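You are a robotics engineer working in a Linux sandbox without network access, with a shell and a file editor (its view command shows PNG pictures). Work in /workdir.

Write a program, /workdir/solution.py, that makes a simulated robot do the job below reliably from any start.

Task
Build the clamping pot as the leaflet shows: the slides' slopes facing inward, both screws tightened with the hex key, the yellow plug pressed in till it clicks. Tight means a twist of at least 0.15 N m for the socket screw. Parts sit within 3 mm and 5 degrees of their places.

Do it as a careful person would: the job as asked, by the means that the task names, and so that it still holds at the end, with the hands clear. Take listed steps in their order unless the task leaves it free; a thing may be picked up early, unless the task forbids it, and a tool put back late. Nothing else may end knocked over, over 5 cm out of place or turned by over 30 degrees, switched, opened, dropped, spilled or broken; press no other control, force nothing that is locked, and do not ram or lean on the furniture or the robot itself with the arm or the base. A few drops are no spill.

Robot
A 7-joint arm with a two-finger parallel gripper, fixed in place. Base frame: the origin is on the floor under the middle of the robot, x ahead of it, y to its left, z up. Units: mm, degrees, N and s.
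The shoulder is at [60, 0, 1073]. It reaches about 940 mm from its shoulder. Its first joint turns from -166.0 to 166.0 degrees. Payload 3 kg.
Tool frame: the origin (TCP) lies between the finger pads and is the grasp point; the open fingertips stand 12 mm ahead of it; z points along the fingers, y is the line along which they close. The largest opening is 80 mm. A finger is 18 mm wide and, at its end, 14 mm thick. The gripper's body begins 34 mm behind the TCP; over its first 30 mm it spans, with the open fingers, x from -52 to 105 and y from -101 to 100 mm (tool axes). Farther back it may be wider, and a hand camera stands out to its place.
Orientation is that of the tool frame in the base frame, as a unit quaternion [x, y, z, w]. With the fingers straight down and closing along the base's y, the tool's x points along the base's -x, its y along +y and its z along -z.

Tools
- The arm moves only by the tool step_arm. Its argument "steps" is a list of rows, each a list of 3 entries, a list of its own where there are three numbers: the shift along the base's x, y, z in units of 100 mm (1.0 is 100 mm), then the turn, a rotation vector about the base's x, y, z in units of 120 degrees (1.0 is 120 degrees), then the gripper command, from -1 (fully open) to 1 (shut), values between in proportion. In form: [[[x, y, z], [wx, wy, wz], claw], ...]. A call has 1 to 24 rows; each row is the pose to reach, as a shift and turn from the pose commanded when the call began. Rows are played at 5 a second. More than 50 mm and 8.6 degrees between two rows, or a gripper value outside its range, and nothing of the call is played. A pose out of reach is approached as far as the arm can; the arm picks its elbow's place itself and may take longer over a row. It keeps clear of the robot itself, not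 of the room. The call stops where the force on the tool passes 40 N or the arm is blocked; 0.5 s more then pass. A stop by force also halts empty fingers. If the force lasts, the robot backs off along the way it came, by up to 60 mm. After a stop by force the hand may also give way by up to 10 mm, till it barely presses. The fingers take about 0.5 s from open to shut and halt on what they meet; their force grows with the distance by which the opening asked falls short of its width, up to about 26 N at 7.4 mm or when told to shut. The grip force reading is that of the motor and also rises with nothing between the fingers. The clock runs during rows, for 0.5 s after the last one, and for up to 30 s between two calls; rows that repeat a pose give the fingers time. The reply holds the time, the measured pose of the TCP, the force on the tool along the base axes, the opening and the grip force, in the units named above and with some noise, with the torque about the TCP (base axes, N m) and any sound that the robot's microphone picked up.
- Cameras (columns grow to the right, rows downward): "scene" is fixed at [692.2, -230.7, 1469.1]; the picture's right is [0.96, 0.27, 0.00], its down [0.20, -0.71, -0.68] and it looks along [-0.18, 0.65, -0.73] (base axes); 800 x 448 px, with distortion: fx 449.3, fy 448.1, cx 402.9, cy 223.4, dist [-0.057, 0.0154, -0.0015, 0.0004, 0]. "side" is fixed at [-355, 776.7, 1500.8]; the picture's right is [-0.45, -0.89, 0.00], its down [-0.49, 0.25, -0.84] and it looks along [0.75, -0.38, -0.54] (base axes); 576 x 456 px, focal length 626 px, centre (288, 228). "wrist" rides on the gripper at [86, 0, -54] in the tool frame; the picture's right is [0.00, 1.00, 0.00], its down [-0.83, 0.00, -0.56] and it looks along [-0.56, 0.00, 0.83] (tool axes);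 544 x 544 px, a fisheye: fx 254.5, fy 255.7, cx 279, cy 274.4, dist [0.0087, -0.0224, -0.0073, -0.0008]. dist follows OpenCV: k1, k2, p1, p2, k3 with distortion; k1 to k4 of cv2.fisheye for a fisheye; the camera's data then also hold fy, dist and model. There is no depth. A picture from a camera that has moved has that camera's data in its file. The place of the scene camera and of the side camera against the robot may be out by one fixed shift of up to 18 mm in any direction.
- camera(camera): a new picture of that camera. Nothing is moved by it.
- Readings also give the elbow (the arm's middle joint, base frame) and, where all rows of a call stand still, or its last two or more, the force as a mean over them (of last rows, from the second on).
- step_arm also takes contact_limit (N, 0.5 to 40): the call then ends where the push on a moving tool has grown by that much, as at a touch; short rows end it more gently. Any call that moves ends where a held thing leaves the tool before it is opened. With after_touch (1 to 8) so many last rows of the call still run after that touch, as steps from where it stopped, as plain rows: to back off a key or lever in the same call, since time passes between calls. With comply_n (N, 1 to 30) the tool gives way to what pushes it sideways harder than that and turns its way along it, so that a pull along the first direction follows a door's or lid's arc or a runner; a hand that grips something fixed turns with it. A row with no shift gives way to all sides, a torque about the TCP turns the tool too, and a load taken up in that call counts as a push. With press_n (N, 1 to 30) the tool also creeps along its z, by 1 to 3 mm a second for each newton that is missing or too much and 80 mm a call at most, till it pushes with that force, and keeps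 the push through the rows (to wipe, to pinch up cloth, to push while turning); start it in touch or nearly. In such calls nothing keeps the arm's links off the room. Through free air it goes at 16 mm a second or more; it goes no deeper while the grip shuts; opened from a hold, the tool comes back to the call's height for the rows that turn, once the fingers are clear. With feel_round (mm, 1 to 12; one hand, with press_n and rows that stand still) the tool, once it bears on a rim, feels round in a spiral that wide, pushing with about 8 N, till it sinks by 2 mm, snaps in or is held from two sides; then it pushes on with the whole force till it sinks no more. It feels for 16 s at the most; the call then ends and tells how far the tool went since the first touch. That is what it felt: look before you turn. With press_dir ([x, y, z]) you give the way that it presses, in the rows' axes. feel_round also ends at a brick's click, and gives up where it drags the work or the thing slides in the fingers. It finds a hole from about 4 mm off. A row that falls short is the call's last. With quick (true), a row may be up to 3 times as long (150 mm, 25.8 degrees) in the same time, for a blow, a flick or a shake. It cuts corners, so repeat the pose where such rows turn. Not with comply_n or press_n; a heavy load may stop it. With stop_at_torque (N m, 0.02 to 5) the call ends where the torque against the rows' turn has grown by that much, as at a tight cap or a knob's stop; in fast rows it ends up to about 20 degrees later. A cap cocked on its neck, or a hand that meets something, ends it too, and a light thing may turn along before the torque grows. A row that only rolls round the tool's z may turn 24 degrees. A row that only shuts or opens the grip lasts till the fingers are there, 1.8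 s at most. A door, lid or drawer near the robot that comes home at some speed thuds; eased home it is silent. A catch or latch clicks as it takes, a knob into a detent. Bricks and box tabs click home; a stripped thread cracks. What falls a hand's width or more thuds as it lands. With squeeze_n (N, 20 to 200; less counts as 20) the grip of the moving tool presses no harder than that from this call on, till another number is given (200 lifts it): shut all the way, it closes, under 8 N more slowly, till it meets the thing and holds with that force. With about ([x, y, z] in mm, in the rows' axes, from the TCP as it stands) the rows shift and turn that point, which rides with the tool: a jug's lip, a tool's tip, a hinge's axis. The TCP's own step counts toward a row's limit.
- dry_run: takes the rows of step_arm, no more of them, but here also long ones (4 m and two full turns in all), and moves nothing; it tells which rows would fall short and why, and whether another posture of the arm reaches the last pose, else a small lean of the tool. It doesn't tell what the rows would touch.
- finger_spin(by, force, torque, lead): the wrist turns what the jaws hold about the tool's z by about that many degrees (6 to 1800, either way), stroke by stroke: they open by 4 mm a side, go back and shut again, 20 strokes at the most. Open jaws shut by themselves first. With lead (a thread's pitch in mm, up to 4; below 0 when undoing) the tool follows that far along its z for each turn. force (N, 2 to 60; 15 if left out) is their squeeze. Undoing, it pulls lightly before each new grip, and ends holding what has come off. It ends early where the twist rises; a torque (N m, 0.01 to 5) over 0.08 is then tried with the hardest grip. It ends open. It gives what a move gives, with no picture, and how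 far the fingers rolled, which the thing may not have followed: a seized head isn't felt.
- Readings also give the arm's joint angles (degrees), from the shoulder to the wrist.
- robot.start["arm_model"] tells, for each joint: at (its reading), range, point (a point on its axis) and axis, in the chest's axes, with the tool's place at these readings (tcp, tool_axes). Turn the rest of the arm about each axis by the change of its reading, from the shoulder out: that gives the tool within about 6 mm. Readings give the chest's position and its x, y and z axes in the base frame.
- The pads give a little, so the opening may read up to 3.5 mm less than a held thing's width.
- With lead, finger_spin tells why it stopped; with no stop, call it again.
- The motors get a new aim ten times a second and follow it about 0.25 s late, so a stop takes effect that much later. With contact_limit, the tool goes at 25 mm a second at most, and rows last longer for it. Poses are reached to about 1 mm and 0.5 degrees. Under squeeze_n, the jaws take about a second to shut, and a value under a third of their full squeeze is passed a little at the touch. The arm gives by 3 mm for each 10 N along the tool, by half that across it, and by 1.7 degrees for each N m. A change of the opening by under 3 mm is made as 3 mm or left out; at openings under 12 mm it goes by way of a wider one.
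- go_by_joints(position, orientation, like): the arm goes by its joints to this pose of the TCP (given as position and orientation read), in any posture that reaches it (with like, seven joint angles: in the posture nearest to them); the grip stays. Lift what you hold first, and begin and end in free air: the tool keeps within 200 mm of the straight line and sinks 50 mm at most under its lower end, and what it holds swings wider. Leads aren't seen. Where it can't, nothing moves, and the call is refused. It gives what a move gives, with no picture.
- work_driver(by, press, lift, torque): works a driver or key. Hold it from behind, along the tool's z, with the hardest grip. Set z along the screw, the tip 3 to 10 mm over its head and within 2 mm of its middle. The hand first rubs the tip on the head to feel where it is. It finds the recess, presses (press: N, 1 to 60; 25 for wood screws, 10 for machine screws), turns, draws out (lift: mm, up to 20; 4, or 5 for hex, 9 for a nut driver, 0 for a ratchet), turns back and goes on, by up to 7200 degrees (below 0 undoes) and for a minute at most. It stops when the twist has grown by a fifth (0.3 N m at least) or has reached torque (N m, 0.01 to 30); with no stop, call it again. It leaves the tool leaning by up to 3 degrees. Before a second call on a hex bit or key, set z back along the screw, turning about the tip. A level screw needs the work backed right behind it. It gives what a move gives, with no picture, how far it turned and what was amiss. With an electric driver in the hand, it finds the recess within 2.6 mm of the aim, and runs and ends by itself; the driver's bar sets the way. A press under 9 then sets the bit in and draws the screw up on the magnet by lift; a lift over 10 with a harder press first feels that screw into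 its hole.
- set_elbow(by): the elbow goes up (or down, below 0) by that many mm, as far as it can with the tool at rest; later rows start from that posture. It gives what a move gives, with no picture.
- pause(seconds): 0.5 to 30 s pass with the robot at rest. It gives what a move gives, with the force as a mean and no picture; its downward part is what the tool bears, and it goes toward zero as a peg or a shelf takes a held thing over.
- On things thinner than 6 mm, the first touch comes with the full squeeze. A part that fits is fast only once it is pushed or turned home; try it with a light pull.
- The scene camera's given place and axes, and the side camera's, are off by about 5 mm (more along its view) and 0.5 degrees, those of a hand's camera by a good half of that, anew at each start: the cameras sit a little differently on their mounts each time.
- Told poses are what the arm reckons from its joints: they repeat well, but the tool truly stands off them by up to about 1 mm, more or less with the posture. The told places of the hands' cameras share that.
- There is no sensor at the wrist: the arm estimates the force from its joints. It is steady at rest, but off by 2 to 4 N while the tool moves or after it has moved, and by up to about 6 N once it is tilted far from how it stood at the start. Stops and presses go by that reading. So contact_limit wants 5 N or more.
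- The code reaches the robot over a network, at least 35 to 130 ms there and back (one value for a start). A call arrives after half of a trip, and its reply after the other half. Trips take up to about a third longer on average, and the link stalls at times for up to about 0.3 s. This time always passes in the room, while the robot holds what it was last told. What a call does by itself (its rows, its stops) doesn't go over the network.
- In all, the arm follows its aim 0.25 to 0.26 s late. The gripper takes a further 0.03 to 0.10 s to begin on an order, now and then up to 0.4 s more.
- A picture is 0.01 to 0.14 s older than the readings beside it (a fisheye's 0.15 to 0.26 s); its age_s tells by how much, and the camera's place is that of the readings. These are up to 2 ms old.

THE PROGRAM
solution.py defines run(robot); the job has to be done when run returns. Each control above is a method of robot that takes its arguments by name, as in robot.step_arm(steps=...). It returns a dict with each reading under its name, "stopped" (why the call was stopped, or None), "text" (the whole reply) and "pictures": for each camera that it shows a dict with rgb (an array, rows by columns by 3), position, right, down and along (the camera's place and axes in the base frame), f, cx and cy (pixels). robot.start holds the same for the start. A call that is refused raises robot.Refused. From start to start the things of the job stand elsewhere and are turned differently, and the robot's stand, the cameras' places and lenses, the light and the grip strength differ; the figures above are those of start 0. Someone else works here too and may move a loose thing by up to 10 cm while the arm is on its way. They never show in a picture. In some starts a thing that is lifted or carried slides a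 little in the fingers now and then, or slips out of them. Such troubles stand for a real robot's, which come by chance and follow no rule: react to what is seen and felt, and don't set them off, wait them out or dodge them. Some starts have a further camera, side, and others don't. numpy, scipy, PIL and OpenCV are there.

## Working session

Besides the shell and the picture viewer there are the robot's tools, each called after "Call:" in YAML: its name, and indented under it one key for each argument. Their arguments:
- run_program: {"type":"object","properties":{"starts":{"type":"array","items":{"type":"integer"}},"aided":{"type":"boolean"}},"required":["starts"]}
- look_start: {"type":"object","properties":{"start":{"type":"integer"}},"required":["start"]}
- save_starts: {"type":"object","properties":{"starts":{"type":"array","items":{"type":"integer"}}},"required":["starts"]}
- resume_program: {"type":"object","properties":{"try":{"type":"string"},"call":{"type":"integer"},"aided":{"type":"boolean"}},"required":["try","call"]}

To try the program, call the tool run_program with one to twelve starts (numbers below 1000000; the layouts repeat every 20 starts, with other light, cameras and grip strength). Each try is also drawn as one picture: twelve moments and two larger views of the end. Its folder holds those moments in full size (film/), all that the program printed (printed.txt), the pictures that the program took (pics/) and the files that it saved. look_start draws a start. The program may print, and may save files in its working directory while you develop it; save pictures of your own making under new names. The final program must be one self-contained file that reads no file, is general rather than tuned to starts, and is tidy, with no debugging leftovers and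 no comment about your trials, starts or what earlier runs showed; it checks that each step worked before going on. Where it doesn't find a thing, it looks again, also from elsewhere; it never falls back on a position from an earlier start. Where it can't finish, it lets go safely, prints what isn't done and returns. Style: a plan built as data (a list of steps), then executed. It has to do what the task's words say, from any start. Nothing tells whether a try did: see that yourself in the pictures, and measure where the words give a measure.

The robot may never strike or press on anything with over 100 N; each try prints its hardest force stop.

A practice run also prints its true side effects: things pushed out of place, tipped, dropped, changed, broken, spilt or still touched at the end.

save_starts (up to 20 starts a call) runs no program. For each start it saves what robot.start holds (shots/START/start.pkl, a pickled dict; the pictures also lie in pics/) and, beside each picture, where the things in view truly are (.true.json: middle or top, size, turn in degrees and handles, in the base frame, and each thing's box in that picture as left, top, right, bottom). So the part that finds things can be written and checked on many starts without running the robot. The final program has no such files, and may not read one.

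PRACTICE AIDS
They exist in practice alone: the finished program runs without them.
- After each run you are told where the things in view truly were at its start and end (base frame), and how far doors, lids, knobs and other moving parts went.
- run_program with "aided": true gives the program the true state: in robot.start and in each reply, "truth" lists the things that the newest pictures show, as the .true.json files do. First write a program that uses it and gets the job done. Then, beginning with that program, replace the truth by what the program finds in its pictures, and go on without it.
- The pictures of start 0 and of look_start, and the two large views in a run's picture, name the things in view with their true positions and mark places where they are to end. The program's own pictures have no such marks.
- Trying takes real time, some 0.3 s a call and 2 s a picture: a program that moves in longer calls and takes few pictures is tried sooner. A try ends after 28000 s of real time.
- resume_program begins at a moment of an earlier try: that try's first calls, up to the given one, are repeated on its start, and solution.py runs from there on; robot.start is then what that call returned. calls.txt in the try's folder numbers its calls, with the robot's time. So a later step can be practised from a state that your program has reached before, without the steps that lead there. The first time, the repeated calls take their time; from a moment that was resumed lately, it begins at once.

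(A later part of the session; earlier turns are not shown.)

```bash
cd /workdir && cat src/50_find.py
```

```text
# ---------------------------------------------------------------- finding the kit

def disc(radius):
    size = int(np.ceil(radius))
    kernel = (np.hypot(*np.mgrid[-size:size + 1, -size:size + 1]) <= radius).astype(np.float32)
    return kernel / kernel.sum()


def spot(image, inner, outer):
    """How much more of the image lies within inner cells of each cell than in the ring out to outer."""
    within, all_of = (cv2.filter2D(image.astype(np.float32), -1, disc(r)) for r in (inner, outer))
    return within - (all_of * outer ** 2 - within * inner ** 2) / (outer ** 2 - inner ** 2)


def kit_guesses(views):
    """Places to look for the housing: it stands between the blue cover and the red springs."""
    points = grid(np.array([0, 0, BENCH_GUESS + 30]), 1000, 4)
    guesses = []
    for view in views:
        shown = view.within(view.project(points), 1)
        blue, red = (view.sample(view.mask(colour), points) * shown for colour in ("blue", "red"))
        round_blue = spot(blue, 16.5, 25)
        springs = cv2.filter2D(np.minimum(np.maximum(spot(red, 2.5, 6), 0), red), -1, disc(24))
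        for index in peaks(round_blue, 0.4, 20)[:3]:
            apart = np.linalg.norm(points - points[index], axis=-1)
            beside = springs * (apart > 280) * (apart < 480)
            middle = points[beside >= 0.9 * beside.max()].mean(0) if beside.max() > 0.005 else points[index]
            guesses.append((round_blue[index] + min(20 * beside.max(), 0.5), (points[index] + middle) / 2))
    return [place for _, place in sorted(guesses, key=lambda guess: -guess[0])]


def ring_pairs(view, centre, reach):
    """Poses of the things that have two green rings on a diagonal, as the housing and the cover do."""
    points = grid(centre, reach, 1.0)
    green = view.sample(view.mask("green"), points) * view.within(view.project(points))
    score = spot(green, 8.5, 14)
    rings = [(score[index], points[index]) for index in peaks(score, 0.04, 10)[:12]]
    pairs = [(min(s, t), upright((a + b) / 2, heading(b - a) - 45)) for (s, a), (t, b) in itertools.combinations(rings, 2)
             if abs(np.linalg.norm(b - a) / np.hypot(2 * HOLE, 2 * HOLE) - 1) < 0.15]
    return [pose for _, pose in sorted(pairs, key=lambda pair: -pair[0])]


def find_housing(view, centre, reach, yaw=None):
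    """The housing's pose from one view; of its two like headings, the one nearer to yaw."""
    for pose in ring_pairs(view, centre, reach):
        if view.sample(view.mask("blue"), carry(pose, ring(50, 24))).mean() < 0.2:
            if yaw is not None and abs(wrap(heading(pose[:, 0]) - yaw)) > 90:
                pose = pose @ upright((0, 0, 0), 180)
            pose, agree = fit(HOUSING, pose, [view], [5, 5, 15, 0.3, 0.3, 4], (8, 6, 4, 3, 2, 1.5))
            if agree > 0.5:
                return pose
    return None


def votes(views, points, measure, things=(), near=np.inf, doubt=0.3):
    """The mean of measure(view, points) at each point of a grid, over the views that show that point.

    With more doubt, it takes more and nearer views to come up to that mean.
    """
    total, count = np.zeros((2, *points.shape[:2]), np.float32)
    coarse = points[1::3, 1::3]
    for view in views:
        distance = np.linalg.norm(coarse - view.eye, axis=-1)
        weight = 300 ** 2 / (distance ** 2 + 150 ** 2) * (distance < near)
        weight[weight > 0] *= view.shows(coarse[weight > 0], things, -1)
        weight = cv2.resize(weight, points.shape[1::-1])
        if weight.any():
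            total[weight > 0] += weight[weight > 0] * measure(view, points[weight > 0])
            count += weight
    return total / (count + doubt)


def colour_at(colour):
    return lambda view, points: view.sample(view.mask(colour), points)


def find_slab(kind, views, housing, known):
    """The pose of the tray or the mat, by the colour just inside its rim against that just outside."""
    half, height = kind.shape.solids[0].corners[:, :2].max(0), -kind.shape.corners[:, 2].min()
    points = grid(housing[:3, 3] + Z * (height - HOUSING_HEIGHT), 520, 4)
    seen = votes(views, points, colour_at(kind.colour), known)
    seen *= heights(known, points * (1, 1, 0)) == 0
    guesses = []
    for yaw in range(0, 180, 5):
        outside = (abs(grid(np.zeros(3), 180, 4) @ turn(Z * yaw))[..., :2] - half).max(-1)
        inner, outer = (outside > -16) & (outside <= 0), (outside > 4) & (outside < 20)
        score = cv2.filter2D(seen, -1, (inner / inner.sum() - outer / outer.sum()).astype(np.float32))
        guesses.append((score.max(), upright(points.reshape(-1, 3)[score.argmax()], yaw)))
    score, pose = max(guesses, key=lambda guess: guess[0])
    fits = [fit(kind.shape, pose @ upright((0, 0, 0), flip), views, [6, 6, 1, 0.1, 0.1, 3], (7, 5, 3, 2), known)
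            for flip in (0, 180)]
    pose, agree = max(fits, key=lambda found: found[1])
    return Thing(kind, pose) if score > 0.3 and agree > 0.3 else None


def find_leaflet(views, housing):
    """The leaflet's pose, from the two blue pictures in its lowest row."""
    points = grid(housing[:3, 3] + Z * (LEAFLET_PICTURES[0][2] - HOUSING_HEIGHT), 440, 3)
    blue = votes(views, points, colour_at("blue"))
    score = spot(blue, 8, 16)
    found = []
    for first, second in itertools.permutations([points[index] for index in peaks(score, 0.15, 20)[:5]], 2):
        span = np.subtract(*LEAFLET_PICTURES[::-1])
        pose = upright(first, heading(second - first) - heading(span)) @ pose_of(-np.array(LEAFLET_PICTURES[0]))
        if abs(np.linalg.norm(second - first) - np.linalg.norm(span)) < 20 and carry(inverse(pose), housing[:3, 3])[1] < 0:
            found.append(fit(LEAFLET, pose, views, [8, 8, 0.5, 0.1, 0.1, 3], (10, 7, 4, 2)))
    pose, agree = max(found, key=lambda pair: pair[1], default=(None, 0))
    return Thing(KINDS["leaflet"], pose) if agree > 0.25 else None


def heights(things, points):
    """The height of the highest of the things over each point of a level grid at height 0; 0 where there is none."""
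    tops = np.zeros(points.shape[:2])
    for thing in things:
        for solid in thing.shape.solids:
            corners = carry(thing.pose, solid.corners)
            columns, rows = (slice(*np.searchsorted(line, (ends.min(), ends.max())))
                             for line, ends in ((points[0, :, 0], corners[:, 0]), (points[:, 0, 1], corners[:, 1])))
            if tops[rows, columns].size:
                tops[rows, columns] = np.maximum(tops[rows, columns], solid.tops(thing.pose, points[rows, columns]))
    return tops


# ---------------------------------------------------------------- finding the parts

SURE, LIKELY, POSSIBLE = 0.64, 0.45, 0.3        # how well a part matches the pictures
FLAT, LEANING = (3, 3, 0.2, 0.7, 0.7, 10), (3, 3, 3, 10, 10, 10)        # how far the pose of a part may be out


def pin_at(view, points):
    """How well the sides and the rim of a pin that stood on each of the points would match the edges in the view."""
    grey = np.log(view.smooth().mean(2) + 12)
    slopes = np.dstack([cv2.Sobel(grey, -1, 1, 0), cv2.Sobel(grey, -1, 0, 1)]) / 0.2

    def edge(pixels, outward):
        slope, outward = np.mean([sample(slopes, at) for at in pixels], axis=0), unit(outward)
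        askew = slope[..., 0] * outward[..., 1] - slope[..., 1] * outward[..., 0]
        return np.clip(abs((slope * outward).sum(-1)) - abs(askew), -1, 1)

    across = unit(np.cross(points - view.eye, Z))
    foot, top = view.project(points), view.project(points + 30 * Z)
    side, back = (view.project(points + 30 * Z + way) - top for way in (across, np.cross(Z, across)))
    sides = [edge([foot + (top - foot) * share + way for share in (0.3, 0.5, 0.7, 0.85)], way) for way in (-3.8 * side, 3.8 * side)]
    rim = [edge([top + way], way) for way in (x * side + y * back for x, y, _ in ring(3.6, 8))]
    return np.min(sides, axis=0) + 2 * np.mean(rim, axis=0)


def streaks(shine, step, yaw):
    """How much each cell of a level grid looks like the middle of the streak of light on a pin that lies along yaw."""
    def mean_at(ahead, aside):
        cells = abs(grid(np.zeros(3), 30, step) @ turn(Z * yaw) - (ahead, aside, 0))
        kernel = (cells[..., 0] < 5) & (cells[..., 1] < 2.5)
        return cv2.filter2D(shine, -1, (kernel / kernel.sum()).astype(np.float32))

    around = [mean_at(*offset) for offset in ((-24, 0), (24, 0), (0, -9), (0, 9))]
    return np.min([mean_at(ahead, 0) for ahead in (-9, 0, 9)], axis=0) - np.max(around, axis=0)


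def pin_guesses(kind, views, points, free, step, things, square):
    """Places where a pin may stand or lie, each with its rest and heading; the likeliest of each sort first."""
    edges = votes(views, points + 22 * Z, lambda view, at: pin_at(view, at - 22 * Z), things, 280, 5)
    shine = votes(views, points + 6 * Z, colour_at("shiny"), things, 340)
    yaws = range(0, 180, 12)
    lying = np.array([streaks(shine, step, yaw) for yaw in yaws])
    yield [(points[index], [(-Z, square)]) for index in peaks((edges + spot(edges, 1, 4)) * free, 0.4, 12 / step)]
    yield [(points[index], [(X, yaws[lying[:, index[0], index[1]].argmax()])]) for index in peaks(lying.max(0) * free, 0.2, 12 / step)]


def colour_guesses(kind, views, points, free, step, things, square):
    """Places where there is a spot of the kind's colour, the likeliest first, each with all rests and headings."""
    flat = kind.resting(kind.rests[0][0])
    seen = votes(views, points + Z * carry(flat, kind.middle)[2], colour_at(kind.colour), things, 340)
    size = np.sqrt(np.prod(np.ptp(carry(flat, kind.painted.corners), axis=0)[:2])) / 2
    ways = [(down, square + yaw) for down, period in kind.rests for yaw in np.arange(0, period or 1, kind.grain)]
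    score = spot(seen, size / step, (1.3 * size + 6) / step)
    yield [(points[index], ways) for index in peaks(score * free, 0.1, 0.8 * kind.radius / step)]


def guesses(kind, views, centre, reach, supports, others):
    """Groups of poses that a part of that kind may have, each with the shifts by which they may be out."""
    trays = [thing.pose for thing in supports if thing.kind.name == "tray"]
    nests, square = [tray @ nest for tray in trays for nest in kind.nests], sum(heading(tray[:, 0]) for tray in trays)
    for place, poses in itertools.groupby(nests, key=lambda pose: tuple(pose[:2, 3].round())):
        if np.abs(place - centre[:2]).max() < reach:
            yield list(poses), np.zeros((1, 3))
    step = 4 if kind.radius > 22 else 2 if kind.colour else 1.5
    points = grid(np.r_[centre[:2], 0], reach, step)
    crowd, points[..., 2] = heights(others, points), heights(supports, points)
    search = colour_guesses if kind.colour else pin_guesses
    for ranking in search(kind, views, points, crowd <= points[..., 2], step, supports + others, square):
        for place, ways in ranking[:2 + min(int(reach / 40), 2 * kind.count + 2)]:
            for height in np.unique(heights(supports, grid(place * (1, 1, 0), 7, 7)).round(1)):
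                yield [kind.resting(down, np.r_[place[:2], height], yaw) for down, yaw in ways], grid(np.zeros(3), 10, 1.25).reshape(-1, 3)


def fill(kind, poses, shifts, view, cells=40):
    """For each pose and shift, how much more of the kind's colour lies inside the outline than just outside."""
    middle = carry(poses[0], kind.middle)
    centre = view.project(middle)
    outlines = [view.project(np.array([carry(pose, solid.corners) for pose in poses])) - centre for solid in kind.painted.solids]
    cell = max(abs(pixels).max() for pixels in outlines) / (cells / 2 - 4)
    kernels = []
    for index in range(len(poses)):
        inside = np.zeros((cells, cells), np.uint8)
        for pixels in outlines:
            cv2.fillConvexPoly(inside, cv2.convexHull(((pixels[index] / cell + cells / 2) * 16).astype(np.int32)), 1, shift=4)
        outside = cv2.dilate(inside, np.ones((5, 5))) - inside
        kernels.append((inside / inside.sum() - outside / outside.sum()).ravel())
    window = (np.dstack(np.mgrid[:cells, :cells][::-1]).reshape(-1, 2) - cells / 2) * cell
    scores = kernels @ sample(view.mask(kind.colour), view.project(middle + shifts) + window[:, None])
    if len(kind.greens):
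        marks = view.project(np.array([carry(pose, kind.greens) for pose in poses])[:, :, None] + shifts)
        scores += (sample(view.mask("green"), marks) - sample(view.mask(kind.colour), marks) + 1).mean(1)
    return scores


def contrast(kind, pose, views, things):
    """How much more of the kind's colour lies just inside the outline than just outside, where that shows."""
    steps = [np.zeros(1)]
    for view in views:
        points, pixels, _, normals = outline(view, kind.painted, pose, things, True)
        steps.append(sample(view.mask(kind.colour), pixels - 2.5 * normals) - sample(view.mask(kind.colour), pixels + 2.5 * normals))
    return max(np.concatenate(steps).mean(), 0)


def best_views(views, point, things, near):
    """The nearest views that show the point, from different directions."""
    chosen = []
    for view in sorted(views, key=lambda view: np.linalg.norm(view.eye - point)):
        if len(chosen) < 4 and np.linalg.norm(view.eye - point) < near and view.shows(point + ring(3, 4), things, -1).all() \
                and all(angle_between(view.eye - point, other.eye - point) > 10 for other in chosen):
            chosen.append(view)
    return chosen


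def settle(kind, pose, views, things, spread=FLAT):
    """The part that is near that pose, with a score from 0 to 1 for how well it matches the views."""
    if kind.colour:
        pose, agree = fit(kind.painted, pose, views, spread, (7, 4, 2.5), things, kind.colour)
    if kind.crisp:
        pose, agree = fit(kind.shape, pose, views, spread, (3.5, 2, 1.5), things)
    return Thing(kind, pose, agree * (np.sqrt(contrast(kind, pose, views, things)) if kind.colour else 1))


def best_of(things):
    return max(things, key=lambda thing: thing.score)


def shortlist(kind, poses, shifts, views, things, most=10):
    """Of these poses, each with the best of the shifts, those that suit the colours best; with a score, and the views to use."""
    middle = carry(poses[0], kind.middle)
    views = best_views(views, middle + Z * 0.3 * np.ptp(kind.painted.corners @ poses[0][2, :3]), things, 250 + 6 * kind.radius)
    if len(views) < 2 or not kind.colour:
        return float(len(views) > 1), poses[:most], views
    scores, chosen = np.mean([fill(kind, poses, shifts, view) for view in views], axis=0), []
    for index in np.argsort(-scores.max(1)):
        if len(chosen) < min(most, 2 + len(poses) // 24) and scores[index].max() >= scores.max() - 0.2 * abs(scores.max()) \
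                and all(np.linalg.norm(change_between(poses[index], other)[3:]) > 1.6 * kind.grain for other in chosen):
            chosen.append(shifted(poses[index], shifts[scores[index].argmax()]))
    return scores.max() + (len(shifts) == 1), chosen, views


def overlap(thing, other):
    """Whether the two would fill the same space."""
    return any((solid.gaps(carry(inverse(a.pose), b.middle)) < 2).all()
               for a, b in ((thing, other), (other, thing)) for solid in a.shape.solids)


def alike(thing, other, shift, angle):
    """Whether two parts of one kind lie in the same place and the same way, to within that shift and angle."""
    kind = thing.kind
    axes = [2] if len(kind.twins) > 2 else [0, 2]
    turned = min(max(angle_between((thing.pose @ twin)[:3, axis], other.pose[:3, axis]) for axis in axes) for twin in kind.twins)
    return np.linalg.norm(thing.middle - other.middle) < shift and turned < angle


def detect(kind, views, centre, reach, supports, others):
    """What may be parts of that kind within reach of the centre, the surest first."""
    found, things = [], supports + others
    lists = [shortlist(kind, *guess, views, things) for guess in guesses(kind, views, centre, reach, supports, others)]
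    for promise, poses, seen_in in sorted(lists, key=lambda entry: -entry[0]):
        sure = [thing for thing in found if thing.score > SURE]
        if promise > 0.2 and len(sure) < kind.count and not any(overlap(Thing(kind, poses[0]), thing) for thing in sure):
            found.append(best_of(settle(kind, pose, seen_in, things) for pose in poses))
    parts = []
    for thing in sorted(found, key=lambda thing: -thing.score):
        if thing.score > 0.12 and not any(overlap(thing, other) for other in others + parts):
            parts.append(thing)
    return parts


@functools.lru_cache(maxsize=None)
def attitudes(kind):
    """Rotations that are spread evenly over the ways in which a part can lie or lean."""
    step = np.clip(kind.grain, 12, 20)
    axes = [level(137.5 * i) * np.sqrt(1 - z * z) + Z * z for i, z in enumerate(np.linspace(-1, 1, int(41253 / step ** 2)))]
    rotations = [swing(Z, axis) @ turn(Z * spin) for axis in axes for spin in np.arange(0, 360 / len(kind.twins) - 4, step)]
    downs = np.array([twin[:3, :3] @ unit(down) for down, _ in kind.rests for twin in kind.twins])
    return [rotation for rotation in rotations if (downs @ -rotation[2]).max() > 0.7]


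def tumbles(part, views, things):
    """Poses near the part's place, at any height and slant, from which it is worth fitting its shape."""
    def at(middle, rotations):
        return [pose_of(middle - rotation @ kind.middle, rotation) for rotation in rotations]

    kind = part.kind
    if not kind.colour:
        tilts = [turn(unit(np.cross(part.pose[:3, 2], Z)) * tilt) @ part.pose[:3, :3] for tilt in (0, -20, 20)]
        return [pose for up in (0, 4, 8, 12) for pose in at(part.middle + up * Z, tilts)]
    rotations, near = attitudes(kind), np.array([-1, 0, 1]) * kind.radius / 10
    wide = box(*[np.linspace(-10, 10, 9)] * 2, np.linspace(-8, 20, 10)) * max(1, kind.radius / 30)
    rough = shortlist(kind, at(part.middle, rotations[::1 + len(rotations) // 120]), wide, views, things)[1][0]
    return shortlist(kind, at(carry(rough, kind.middle), rotations), box(near, near, near), views, things)[1]


def examine(part, views, things):
    """The part as close views show it: as it was thought to lie, unless another pose suits them better."""
    def shown(thing):
        return sum(len(outline(view, kind.shape, thing.pose, things, False)[0]) for view in views) + 1

    def merit(thing):
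        return thing.score * np.sqrt(min(1, shown(thing) / shown(part)))

    kind = part.kind
    poses = [part.pose, *(tumbles(part, views, things) if part.score < 0.55 else ())]
    rival = max((settle(kind, pose, views, things, LEANING) for pose in poses), key=merit)
    rival = settle(kind, rival.pose, views, things, LEANING)
    return rival if merit(rival) > part.score + 0.08 and not alike(rival, part, 2, 5) else part
```

```bash
cd /workdir && cat src/60_reach.py src/65_grasp.py
```

```text
# ---------------------------------------------------------------- planning moves and views

BULK_MARGIN = 4.0       # the hand's body is less well known than the fingers


def hand_clearance(room, pose, sweep, opening, enough):
    """The least gap, up to enough, that the hand leaves on its way from the pose by sweep."""
    enough = room.clearance(hand(opening), pose, sweep, enough)
    toward = pose[:3, :3].T @ (SHOULDER - pose[:3, 3])
    for shape, at in ((BULK, pose), (WRIST, pose @ upright((0, 0, 0), heading(toward)))):
        if enough > 0:
            enough = room.clearance(shape, at, sweep, enough + BULK_MARGIN) - BULK_MARGIN
    return enough


def route(room, start, goal, opening, load, lowest):
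    """Poses that lead up, across and down to the goal, as low as is safe. The load is a thing in the tool's axes."""
    def clear(pose, after):
        sweep = after[:3, 3] - pose[:3, 3]
        return hand_clearance(room, pose, sweep, opening, 14) >= 14 and (
            load is None or room.clearance(load.shape, pose @ load.pose, sweep, 14) >= 14)

    for height in max(lowest, min(start[2, 3], goal[2, 3])) + np.arange(0, 200, 15):
        corners = [shifted(pose, Z * max(0, height - pose[2, 3])) for pose in (start, goal)]
        path = corners[:1] + between(*corners)
        if all(map(clear, path, path[1:] + path[-1:])):
            break
    return [*corners, goal]


def view_poses(arm, room, targets, distance):
    """Free and reachable tool poses that have one of the targets in the middle of the picture."""
    poses = [arm.pose_to_see(target, heading(target - SHOULDER) + yaw, tilt, distance)
             for target in targets for yaw in range(-90, 181, 45) for tilt in (-15, 0, 20)]
    return [pose for pose in poses if strain(pose) < -8 and hand_clearance(room, pose, 150 * Z, 80, 15) >= 15]


def choose_views(earlier, candidates, spots, things, times, near, least):
    """Of the candidate views, the few with which each spot is seen that many times, from near and from different sides."""
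    def sight(view):
        rays = view.eye - spots
        return view.shows(spots, things, -1) * ramp(np.linalg.norm(rays, axis=1), 1.15 * near, near), unit(rays)

    def take(index):
        seen[:] += worth[index]
        worth[:] = np.minimum(worth, np.where(worth[index] > 0, np.linalg.norm(rays - rays[index], axis=2) / 0.6, 1))

    if not candidates:
        return []
    worth, rays = map(np.array, zip(*map(sight, earlier + candidates)))
    seen, chosen = np.zeros(len(spots)), []
    for first in range(len(earlier)):
        take(first)
    while True:
        gains = (np.exp(-seen) * np.minimum(worth, np.maximum(times - seen, 0))).sum(1)
        if gains.max() < least:
            return chosen
        take(gains.argmax())
        chosen.append((earlier + candidates)[gains.argmax()])


# ---------------------------------------------------------------- planning how to take and put a part

MOST_LEAN = 57.0
GAPS = ((12.0, 0.0), (6.0, 0.5))        # by how much the fingers open wider than the part, and the cost of that
SQUARE = [(0, 0)]                       # by how much the fingers come askew: about the vertical, and about the level
ROLLED = [(0, roll) for roll in (0, -7, 7, -14, 14)]
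ASKEW = [(yaw, roll) for yaw in (0, -8, 8, -16, 16) for _, roll in ROLLED]
RELEASE = 6.0
ELBOW_ROOM = Shape().body(drum(35, 3, 30))
MARGINS = ((1, 0.6, np.inf), (2, 0.6, 1.0), (2, 2.0, 0.25), (4, 0.6, 0.5), (7, 0.6, 0.2))      # sideways, upward, cost if less
LOW_CORNERS = np.vstack([box((97,), (-16, 16), (-46,)), box((-52,), (-22, 22), (-49,)), box((-21, 21), (-102, 102), (-34,))])


@functools.lru_cache(maxsize=None)
def fingertips(opening):
    ends = box(np.linspace(-9, 9, 5), (0, 4.7, 9.3, 14), (12,))
    sides = box((-9, 9), (0, 7, 14), (7, 2, -4))
    return np.vstack([(np.vstack([ends, sides]) + Y * opening / 2) * (1, side, 1) for side in (1, -1)])


def hand_points(opening):
    """The fingertips, and points on the rest of the hand that a long part could meet."""
    fingers = box((-10.5, 10.5), (-opening / 2 - 3, opening / 2 + 3), (-12, -20, -28))
    palm = np.vstack([box(np.linspace(-21, 21, 7), (0,), (-34,)), box((-21, 21), (0,), (-42, -50)), box((-32, -42, -52), (0,), (-49,))])
    return np.vstack([fingertips(opening), fingers, palm])


@dataclass(eq=False)
class Hold:
    """The tool turned one way against a part, and the places where its centre may then be. All in the part's axes."""
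    width: float
    rotation: np.ndarray
    places: np.ndarray
    costs: np.ndarray


@functools.lru_cache(maxsize=None)
def holds(kind):
    """A hold is the cheaper, the more of the part lies well inside the pads."""
    found, offsets = [], box(np.arange(-13.5, 14, 1.5), [0], np.arange(-24, 8.0))
    twins = np.array(kind.twins)[:, :3, :3]
    for pinch in kind.pinches:
        middle, choices = pinch.patch.mean(0), []
        for flip, pitch in itertools.product((0, 180), range(0, 360, 10)):
            rotation = swing(Y, pinch.axis) @ turn(Y * pitch) @ turn(Z * flip)
            if any(abs(twins @ rotation - earlier).max((1, 2)).min() < 0.04 for earlier, _, _ in choices):
                continue
            x, _, z = np.moveaxis((pinch.patch - middle) @ rotation - offsets[:, None], -1, 0)
            covered = (ramp(9 - abs(x), 0.5, 6) * ramp(12 - z, 0.3, 4) * ramp(z, -6, -3)).sum(1)
            choices.append((rotation, middle + offsets @ rotation.T, covered))
        best = max(covered.max() for *_, covered in choices)
        for rotation, places, covered in choices:
            good = covered > 0.05 * best
            tips = places[good, None] + hand_points(pinch.width + 5) @ rotation.T
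            good[good] = np.all([solid.gaps(tips).max(2).min(1) > 1.2 for solid in kind.shape.solids], axis=0)
            if good.any():
                off_centre = ((places[good] - middle) @ rotation[:, 0] / 12) ** 2
                found.append(Hold(pinch.width, rotation, places[good], 0.4 * (best / covered[good]) ** 0.8 + 0.3 * off_centre))
    return found


def suits(hold, pose, most_lean, most_roll=0.2):
    """Whether, with the part at that pose, the fingers close about level and point down enough."""
    _, closing, fingers = pose[2, :3] @ hold.rotation
    return abs(closing) < most_roll and -fingers > np.cos(np.radians(most_lean))


@dataclass(eq=False)
class Reach:
    """One end of a move: a hold on the part at some pose, with what each of the hold's places costs there."""
    hold: Hold
    pose: np.ndarray
    opening: float
    costs: np.ndarray
    spent: bool = False


@dataclass
class Move:
    tool: np.ndarray        # where the part is taken
    way: list               # the shifts that lead away from there
    opening: float
    width: float
    held: np.ndarray        # the part's pose in the tool's axes
    goal: np.ndarray = None         # its pose as it is let go
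    cost: float = 0.0
    settled: np.ndarray = None      # its pose after that, where it is only put down to be taken anew


class Planner:
    """Finds ways to carry a part among the other things."""

    def __init__(self, things):
        self.things, self.room, self.maps = things, Room(things), {}

    def ground(self, points):
        """Under each point, the heights that the fingers have to stay above, one for each of the margins."""
        centre = tuple((points.reshape(-1, 3)[0, :2] / 50).round() * 50)
        if centre not in self.maps:
            tops = heights(self.things, grid(np.r_[centre, 0], 150, 1.0)).astype(np.float32)
            self.maps[centre] = np.dstack([cv2.dilate(tops, (disc(side) > 0).astype(np.uint8)) + up for side, up, _ in MARGINS])
        cells = (points[..., :2] - centre + 150.5).astype(int).clip(0, 300)
        return self.maps[centre][cells[..., 1], cells[..., 0]]

    def reach(self, hold, pose, opening, extra=0.0, floor=0.0):
        """The hold on a part at that pose, in a list that is empty if the arm or the fingers can't get there."""
        tool = pose @ pose_of(hold.places[hold.costs.argmin()], hold.rotation)
        if strain(tool) > 0:
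            return []
        outposts = np.vstack([fingertips(opening) @ tool[:3, :3].T, LOW_CORNERS @ tool[:3, :3].T - Z * BULK_MARGIN])
        tips = carry(pose, hold.places)[:, None] + outposts
        costs = np.where((tips[..., 2:] < np.maximum(self.ground(tips), floor)).any(1), [cost for *_, cost in MARGINS], 0).sum(1)
        lean, yaw, bearing = lean_and_yaw(tool)
        costs += extra + lean @ lean / 30 ** 2 + ((yaw - bearing - 30) / 250) ** 2 + ramp(strain(tool), -25, 0)
        return [Reach(hold, pose, opening, costs)] if np.isfinite(costs).any() else []

    def takes(self, part, skews):
        """The ways to close the fingers on the part. Coming at it askew, they line it up as they close."""
        found, floor, most_roll = [], part.corners[:, 2].min() + part.kind.sill, 0.5 if skews is ASKEW else 0.2
        for hold, twin in itertools.product(holds(part.kind), part.kind.twins):
            pose = part.pose @ twin
            closing = pose[:3, :3] @ hold.rotation[:, 1]
            for (yaw, roll), (gap, extra) in itertools.product(skews, GAPS) if suits(hold, pose, MOST_LEAN, most_roll) else ():
                skew = np.hypot(yaw, roll)
                turned = pose_of(part.middle, turn(Z * yaw + np.cross(closing, Z) * roll)) @ pose_of(-part.middle) @ pose
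                cost = extra + skew / 10 + 5 * abs(closing[2])
                found += self.reach(hold, turned, hold.width + gap + 0.25 * skew, cost, floor)
        return found

    def way_out(self, part, tool, opening, straight=False):
        """Shifts by which the hand gets from the tool pose into the open with the part: straight up, or along the fingers."""
        rise = Z * (3 + max(0, self.ground(part.corners)[:, 3].max() - part.corners[:, 2].min()))
        for way in ([np.maximum(rise, 40 * Z)], [rise, rise - 55 * tool[:3, 2]])[:1 if straight else 2]:
            stops = [Z, *way, way[-1] + 120 * Z]
            if all(hand_clearance(self.room, shifted(tool, a), b - a, opening, 0.5) >= 0.5 for a, b in zip(stops, stops[1:])) \
                    and self.room.clearance(part.shape, shifted(part.pose, way[-1]), 120 * Z, 2) >= 2:
                return way
        return None

    def moves(self, kind, takes, goals, most_lean=MOST_LEAN):
        """The ways to bring a part to one of the goals with one hold, the best first."""
        options = []
        for hold, group in itertools.groupby(takes, key=lambda take: take.hold):
            puts = [put for goal in goals if suits(hold, goal, most_lean) for put in self.reach(hold, goal, hold.width + RELEASE)]
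            for take in group if puts else ():
                totals = hold.costs + take.costs + np.array([put.costs for put in puts])
                options += [(total[best], best, take, put) for put, total, best in zip(puts, totals, totals.argmin(1))]
        for cost, best, take, put in sorted(options, key=lambda option: option[0]):
            if cost < np.inf and not take.spent and not put.spent:
                grip = pose_of(take.hold.places[best], take.hold.rotation)
                if not (way := self.way_out(Thing(kind, take.pose), take.pose @ grip, take.opening)):
                    take.spent = True
                    continue
                put.spent = True
                if self.way_out(Thing(kind, put.pose), put.pose @ grip, put.opening, straight=True):
                    yield Move(take.pose @ grip, way, take.opening, take.hold.width, inverse(grip), put.pose, cost)

    def to_seats(self, part, seats, most_lean, skews):
        goals = [seat @ twin for seat in seats for twin in part.kind.twins]
        return self.moves(part.kind, self.takes(part, skews), goals, most_lean)

    def to_rests(self, part, places, rests, skews):
        """Moves to one of the places, in each of the part's first so many rests."""
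        kind, takes = part.kind, self.takes(part, skews) if rests else []
        for down, period in kind.rests[:rests]:
            flats = [kind.resting(down, place, yaw) for place in places for yaw in range(0, period or 1, 45)]
            flats = [flat for flat in flats if self.room.clearance(kind.shape, shifted(flat, 3 * Z), Z, 1) >= 1]
            goals = [(goal @ twin, flat) for flat in flats for goal in set_downs(kind, flat) for twin in kind.twins]
            for move in self.moves(kind, takes, [goal for goal, _ in goals]):
                yield replace(move, settled=next(flat for goal, flat in goals if goal is move.goal))

    def choices(self, part, seats, most_lean, places):
        """Moves to a seat, or else to a rest from which the next hold gets farther; the plainest first."""
        kind, leads_on = part.kind, {}
        yield from itertools.takewhile(lambda move: move.cost < 3, self.to_seats(part, seats, most_lean, SQUARE))
        yield from self.to_seats(part, seats, most_lean, ROLLED)
        for skews in (SQUARE, ASKEW):
            for move in self.to_rests(part, places, part.rest + 1, skews):
                after, key = Thing(kind, move.settled), move.settled.tobytes()
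                if key not in leads_on:
                    leads_on[key] = any(self.to_seats(after, seats, most_lean, SQUARE)) \
                        or any(self.to_rests(after, places, after.rest, SQUARE))
                if leads_on[key]:
                    yield move

    def free_places(self, housing):
        """Places on the bench beside the housing where a part can be put down, those nearest to the robot first."""
        places = [place for radius in (145, 175) for place in ring(radius, 16, housing[:3, 3] - Z * HOUSING_HEIGHT)
                  if self.room.clearance(ELBOW_ROOM, pose_of(place), Z, 1) >= 1]
        return sorted(places, key=lambda place: np.linalg.norm(place - SHOULDER) + 9 * np.linalg.norm(place - housing[:3, 3]))[:2]


def set_downs(kind, flat):
    """Poses from which a part that is let go settles in the flat one, rather than toppling the other way."""
    def tipped(tip):
        part = Thing(kind, nudged(flat, np.r_[0, 0, 0, tip]))
        return Thing(kind, shifted(part.pose, Z * (Thing(kind, flat).corners[:, 2].min() + 1.5 - part.corners[:, 2].min())))

    axes = np.unique([flat[:3, :3] @ pinch.axis for pinch in kind.pinches], axis=0)
    tips = [axis * tip for axis in axes for tip in kind.tips if abs(axis[2]) < 0.1]
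    return [tipped(0 * Z).pose] + [tipped(tip).pose for tip in tips if tipped(1.25 * tip).middle[2] > tipped(1.15 * tip).middle[2]]
```

```bash
cd /workdir && cat src/70_bench.py src/90_plan.py
```

```text
# ---------------------------------------------------------------- the robot at the bench

TALL_PARTS, SMALL_PARTS = ["cover", "key", "plug", "bush"], ["slide", "spring", "screw", "pin"]


class Mishap(Exception):
    """Something went wrong that a new try may put right."""


class Trouble(Exception):
    """Something that the robot could not put right."""


class Bench:
    """What the robot knows of the bench, and how it gets to know it."""

    def __init__(self, robot):
        self.arm = Arm(robot)
        self.fixtures, self.loose, self.views = {}, [], []
        self.fitted = []        # the parts that are in the pot, in the housing's axes
        self.load = None        # the part in the fingers, in the tool's axes
        self.known = False      # whether the list of loose parts is up to date
        self.searches = 0       # how many surveys there have been since a part was last taken
        self.letdowns = []      # parts that could not be taken where they seemed to be

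    @property
    def housing(self):
        return self.fixtures["housing"].pose

    def count(self, kind):
        return sum(part.kind is kind for part in self.fitted)

    def built(self):
        return [Thing(part.kind, self.housing @ part.pose) for part in self.fitted]

    def supports(self):
        """The things that parts can lie on, and all else that stands on the bench."""
        things = self.things()
        supports = [thing for thing in things if thing.kind.name in ("bench", "housing", "tray", "mat", "cover")]
        return supports, [thing for thing in things if thing not in supports]

    def things(self, but=None):
        return [*self.fixtures.values(), *self.built(), *(thing for thing in self.loose if thing is not but)]

    def travel(self, goal, exactly=True):
        arm = self.arm
        arm.raise_elbow()
        path = route(Room(self.things()), arm.aim, goal, arm.opening, self.load, self.housing[2, 3] + 45)
        if not arm.move(*path, step=30 if self.load else 45, settle=2) and (exactly or "out of reach" not in arm.text):
            self.known = False
            raise Mishap(arm.stopped or "the arm fell short")

    def look_from(self, poses):
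        views = []
        self.arm.grip(80)
        while poses:
            poses = sorted(poses, key=lambda pose: len(between(self.arm.aim, pose)))
            self.travel(poses.pop(0), exactly=False)
            views.append(self.arm.look())
        return views

    def find_housing(self):
        """Looks where the first pictures suggest, and then all round the robot."""
        arm = self.arm
        places = kit_guesses([View(picture) for picture in arm.robot.start["pictures"].values()])[:4]
        looks = [(place, 300) for place in places] + [(level(angle) * 620, 400) for angle in range(120, -121, -30)]
        for place, distance in looks:
            place = np.r_[place[:2], BENCH_GUESS + HOUSING_HEIGHT]
            pose = arm.pose_to_see(place, heading(place - SHOULDER), 5, distance)
            if strain(pose) < 0:
                arm.move(shifted(pose, Z * max(0, arm.aim[2, 3] - pose[2, 3])), pose, settle=2)
                housing = find_housing(arm.look(), place, 330)
                if housing is not None and self.calibrate(housing):
                    return
        raise Trouble("the housing was not found")

    def calibrate(self, housing):
        """Looks at the housing from all sides, which tells its place and the camera's."""
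        arm, centre, views = self.arm, housing[:3, 3], []
        for yaw, tilt, distance in ((0, 0, 165), (-85, 5, 165), (-85, 30, 165), (0, -20, 200), (85, 5, 165), (85, 30, 165)):
            pose = arm.pose_to_see(centre, heading(centre - SHOULDER) + yaw, tilt, distance)
            if strain(pose) < 0:
                arm.move(pose, settle=2)
                views.append(arm.look())
        sightings = [(view, find_housing(view, centre, 80, heading(housing[:, 0]))) for view in views]
        sightings = [pair for pair in sightings if pair[1] is not None]
        if len(sightings) < 3:
            return False
        arm.mount, housing, _ = calibrate(*zip(*sightings), arm.mount)
        for view in views:
            view.pose = view.tool @ arm.mount
        self.views = views
        self.fixtures = {"bench": Thing(KINDS["bench"], shifted(housing, -Z * HOUSING_HEIGHT)),
                         "housing": Thing(KINDS["housing"], housing)}
        return True

    def find_fixtures(self):
        fixtures = self.fixtures
        known = [fixtures["housing"]]
        leaflet = find_leaflet(self.views, self.housing) or fixtures.get("leaflet")
        known += [leaflet] if leaflet else []
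        for thing in (leaflet, *(find_slab(KINDS[name], self.views, self.housing, known) for name in ("tray", "mat"))):
            if thing:
                fixtures[thing.kind.name] = thing
        if leaflet and "mat" in fixtures:
            mat = fixtures["mat"].pose[:3, 3] - Z * MAT_HEIGHT
            outward = leaflet.pose[:3, 0] * np.sign(leaflet.pose[:3, 0] @ (mat - self.housing[:3, 3]))
            fixtures["other job"] = Thing(KINDS["other job"], upright(mat + OWN_SPACE * outward, heading(outward)))

    def look_at(self, spots, targets, distance, earlier, times, least, subjects=()):
        """New pictures, till the spots have been seen that many times from about that distance."""
        poses = view_poses(self.arm, Room([*self.things(), *subjects]), targets, distance)
        hiders = [thing for thing in self.things() if thing not in subjects]
        chosen = choose_views(earlier, [self.arm.view_from(pose) for pose in poses], spots, hiders, times, 1.2 * distance, least)
        return self.look_from([view.tool for view in chosen])

    def scan(self, margin, distance, times):
        """Takes pictures till the bench is well seen out to that far from the kit."""
        floor = self.housing[2, 3] - HOUSING_HEIGHT
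        points = grid(self.housing[:3, 3] * (1, 1, 0), 600, 20)
        kit = [thing for name, thing in self.fixtures.items() if name in ("housing", "tray", "mat")]
        away = 20 * ndimage.distance_transform_edt(heights(kit, points) == 0)
        points[..., 2] = heights(list(self.fixtures.values()), points)
        wanted = (away <= margin + 70 * (3 - len(kit))) & (points[..., 2] < floor + 65) \
            & (np.linalg.norm(points[..., :2] - SHOULDER[:2], axis=2) < 900)
        targets = points[::4, ::4][wanted[::4, ::4]] * (1, 1, 0) + Z * floor
        self.views += self.look_at(points[wanted] + 6 * Z, targets, distance, self.views, times, 3.0)

    def look_closely(self, part):
        """Pictures of the part from near by, and from different sides."""
        radius = part.kind.radius
        spots = part.middle + ring(0.7 * radius, 6) + Z * 0.5 * (part.corners[:, 2].max() - part.middle[2])
        for distance in 110 + radius * np.array([1, 3, 6]):
            views = self.look_at(spots, [part.middle], distance, [], 2.5, 0.3, [part])
            if len(views) > 1:
                break
        return views

    def confirm(self, part):
        """A part that is not on the list, as close pictures show it. If it is not there, its score tells so."""
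        kind, views = part.kind, self.look_closely(part)
        if len(views) < 2:
            return replace(part, score=0)
        found = detect(kind, views, part.middle, 25 + kind.radius, *self.supports())
        return examine(best_of([*found[:1], settle(kind, part.pose, views, self.things())]), views, self.things())

    def doubt(self, part):
        return sum(other.kind is part.kind and np.linalg.norm(other.middle - part.middle) < 8 for other in self.letdowns)

    def take_stock(self, names, thorough):
        """Lists the loose parts of these kinds. If thorough, it takes a close look at those that are in doubt."""
        self.loose = [thing for thing in self.loose if thing.kind.name not in names]
        for kind in (KINDS[name] for name in names):
            missing, parts = kind.count - self.count(kind), []
            found = detect(kind, self.views, self.housing[:3, 3], 420, *self.supports()) if missing else []
            for part in sorted(found, key=self.doubt)[:missing + 3]:
                if sum(other.score > min(LIKELY, 1.5 * part.score) for other in parts) < missing:
                    seen = self.confirm(part) if thorough and (part.score < LIKELY or self.doubt(part)) else part
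                    if seen.score < POSSIBLE:
                        self.letdowns += [part] * thorough
                    elif not any(overlap(seen, other) for other in parts):
                        parts.append(seen)
            self.loose += sorted(parts, key=lambda part: 0.1 * self.doubt(part) - part.score)[:missing]

    def survey(self):
        """Finds the fixtures and all loose parts. After a fruitless time it looks farther, and from more sides."""
        if self.searches > 5:
            raise Trouble("a part is missing or out of reach")
        if self.fixtures:
            self.views = []
        else:
            self.find_housing()
            self.find_fixtures()
        self.scan(50, 260, 1)
        self.find_fixtures()
        if not all(name in self.fixtures for name in ("tray", "mat", "leaflet")):
            self.scan(120, 260, 2)
            self.find_fixtures()
        self.take_stock(TALL_PARTS, False)
        self.scan(90 + 40 * self.searches, 190, 2.5 + 0.5 * min(self.searches, 2))
        self.find_fixtures()
        self.take_stock(TALL_PARTS + SMALL_PARTS, False)
        for name in TALL_PARTS + SMALL_PARTS:
            parts = [part for part in self.loose if part.kind.name == name and part.score > LIKELY and not self.doubt(part)]
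            if len(parts) + self.count(KINDS[name]) < KINDS[name].count:
                self.take_stock([name], True)
        self.known, self.searches = True, self.searches + 1


# ---------------------------------------------------------------- the plan

CHANNELS = [upright((0, 0, 0), yaw) for yaw in range(0, 360, 90)]
BUSH_IN = Fitting(KINDS["bush"], [pose_of((0, 0, -12.5))], [(0, 20), (0, 0.5)], 45, slack=4)
SLIDES_IN = Fitting(KINDS["slide"], [channel @ pose_of((25.9, 0, 0.5)) for channel in CHANNELS],
                    [(5, 14), (5, 2), (0, 2), (0, 0.7)], 15, slack=2.5)
SPRINGS_IN = Fitting(KINDS["spring"], [channel @ pose_of((47.9, 0, 0.5), turn(90 * Y)) for channel in CHANNELS],
                     [(6, 20), (6, 9), (-2, 9), (-2, 2.7)], 15, slack=2.5, feel=0)
PINS_IN = Fitting(KINDS["pin"], [pose_of((*hole, -11.5)) for hole in DOWEL_HOLES], [(0, 19), (0, 0.5)], 55, slack=4)
COVER_ON = Fitting(KINDS["cover"], [np.eye(4)], [(0, 26), (0, 0.3)], 25, slack=4)
SCREWS_IN = Fitting(KINDS["screw"], [pose_of((*hole, -1)) for hole in SCREW_HOLES], [(0, 26), (0, 4)], 55, slack=5)
PLUG_IN = Fitting(KINDS["plug"], [pose_of((0, 0, 25.8))], [(0, 14), (0, 1.5)], 45, slack=2.5)
KEY_IN = Fitting(KINDS["key"], [], [(0, KEY_DEPTH + 10), (0, 18)], 55, slack=8, feel=5)


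@dataclass(eq=False)
class Step:
    title: str
    action: Callable        # gets the step a bit further
    done: Callable
    tries: int              # how many actions it may take in all


def fitting_step(title, fitting):
    kind = fitting.kind
    return Step(title, lambda job: job.fit_part(fitting), lambda job: job.count(kind) == kind.count, 10 + 5 * kind.count)


PLAN = [
    Step("free the hand", Job.recover, lambda job: not job.upset, 40),
    Step("find the parts", Job.survey, lambda job: job.known, 25),
    fitting_step("put the bush into the bore", BUSH_IN),
    fitting_step("put the slides into the channels, slopes inward", SLIDES_IN),
    fitting_step("put the springs behind the slides", SPRINGS_IN),
    fitting_step("put the pins into the green holes", PINS_IN),
    fitting_step("put the cover on the pins", COVER_ON),
    fitting_step("put the screws into their holes", SCREWS_IN),
    Step("tighten both screws with the hex key", Job.tighten, lambda job: len(job.tight) == len(SCREW_HOLES), 24),
    Step("put the key back", Job.return_key, lambda job: not job.key_out, 12),
    fitting_step("put the plug into the cover", PLUG_IN),
    Step("press the plug in till it clicks", Job.press_plug, lambda job: job.clicked, 3),
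]


def run(robot):
    """Always works on the first step that is not done, so that a mishap leads back to the steps that put it right."""
    job, tries = Job(robot), collections.Counter()
    while to_do := [step for step in PLAN if not step.done(job)]:
        step = to_do[0]
        tries[step] += 1
        try:
            if tries[step] > step.tries:
                raise Trouble("it did not work after many tries")
            step.action(job)
            if step.done(job):
                print(f"Done: {step.title}.")
        except (Mishap, robot.Refused) as mishap:
            print(f"Mishap: {mishap}.")
            job.upset = True
        except Trouble as trouble:
            print(f"Stopped: {trouble}. Not done: {'; '.join(step.title for step in to_do)}.")
            with contextlib.suppress(Mishap, robot.Refused):
                job.recover()
            break
    job.withdraw()
```

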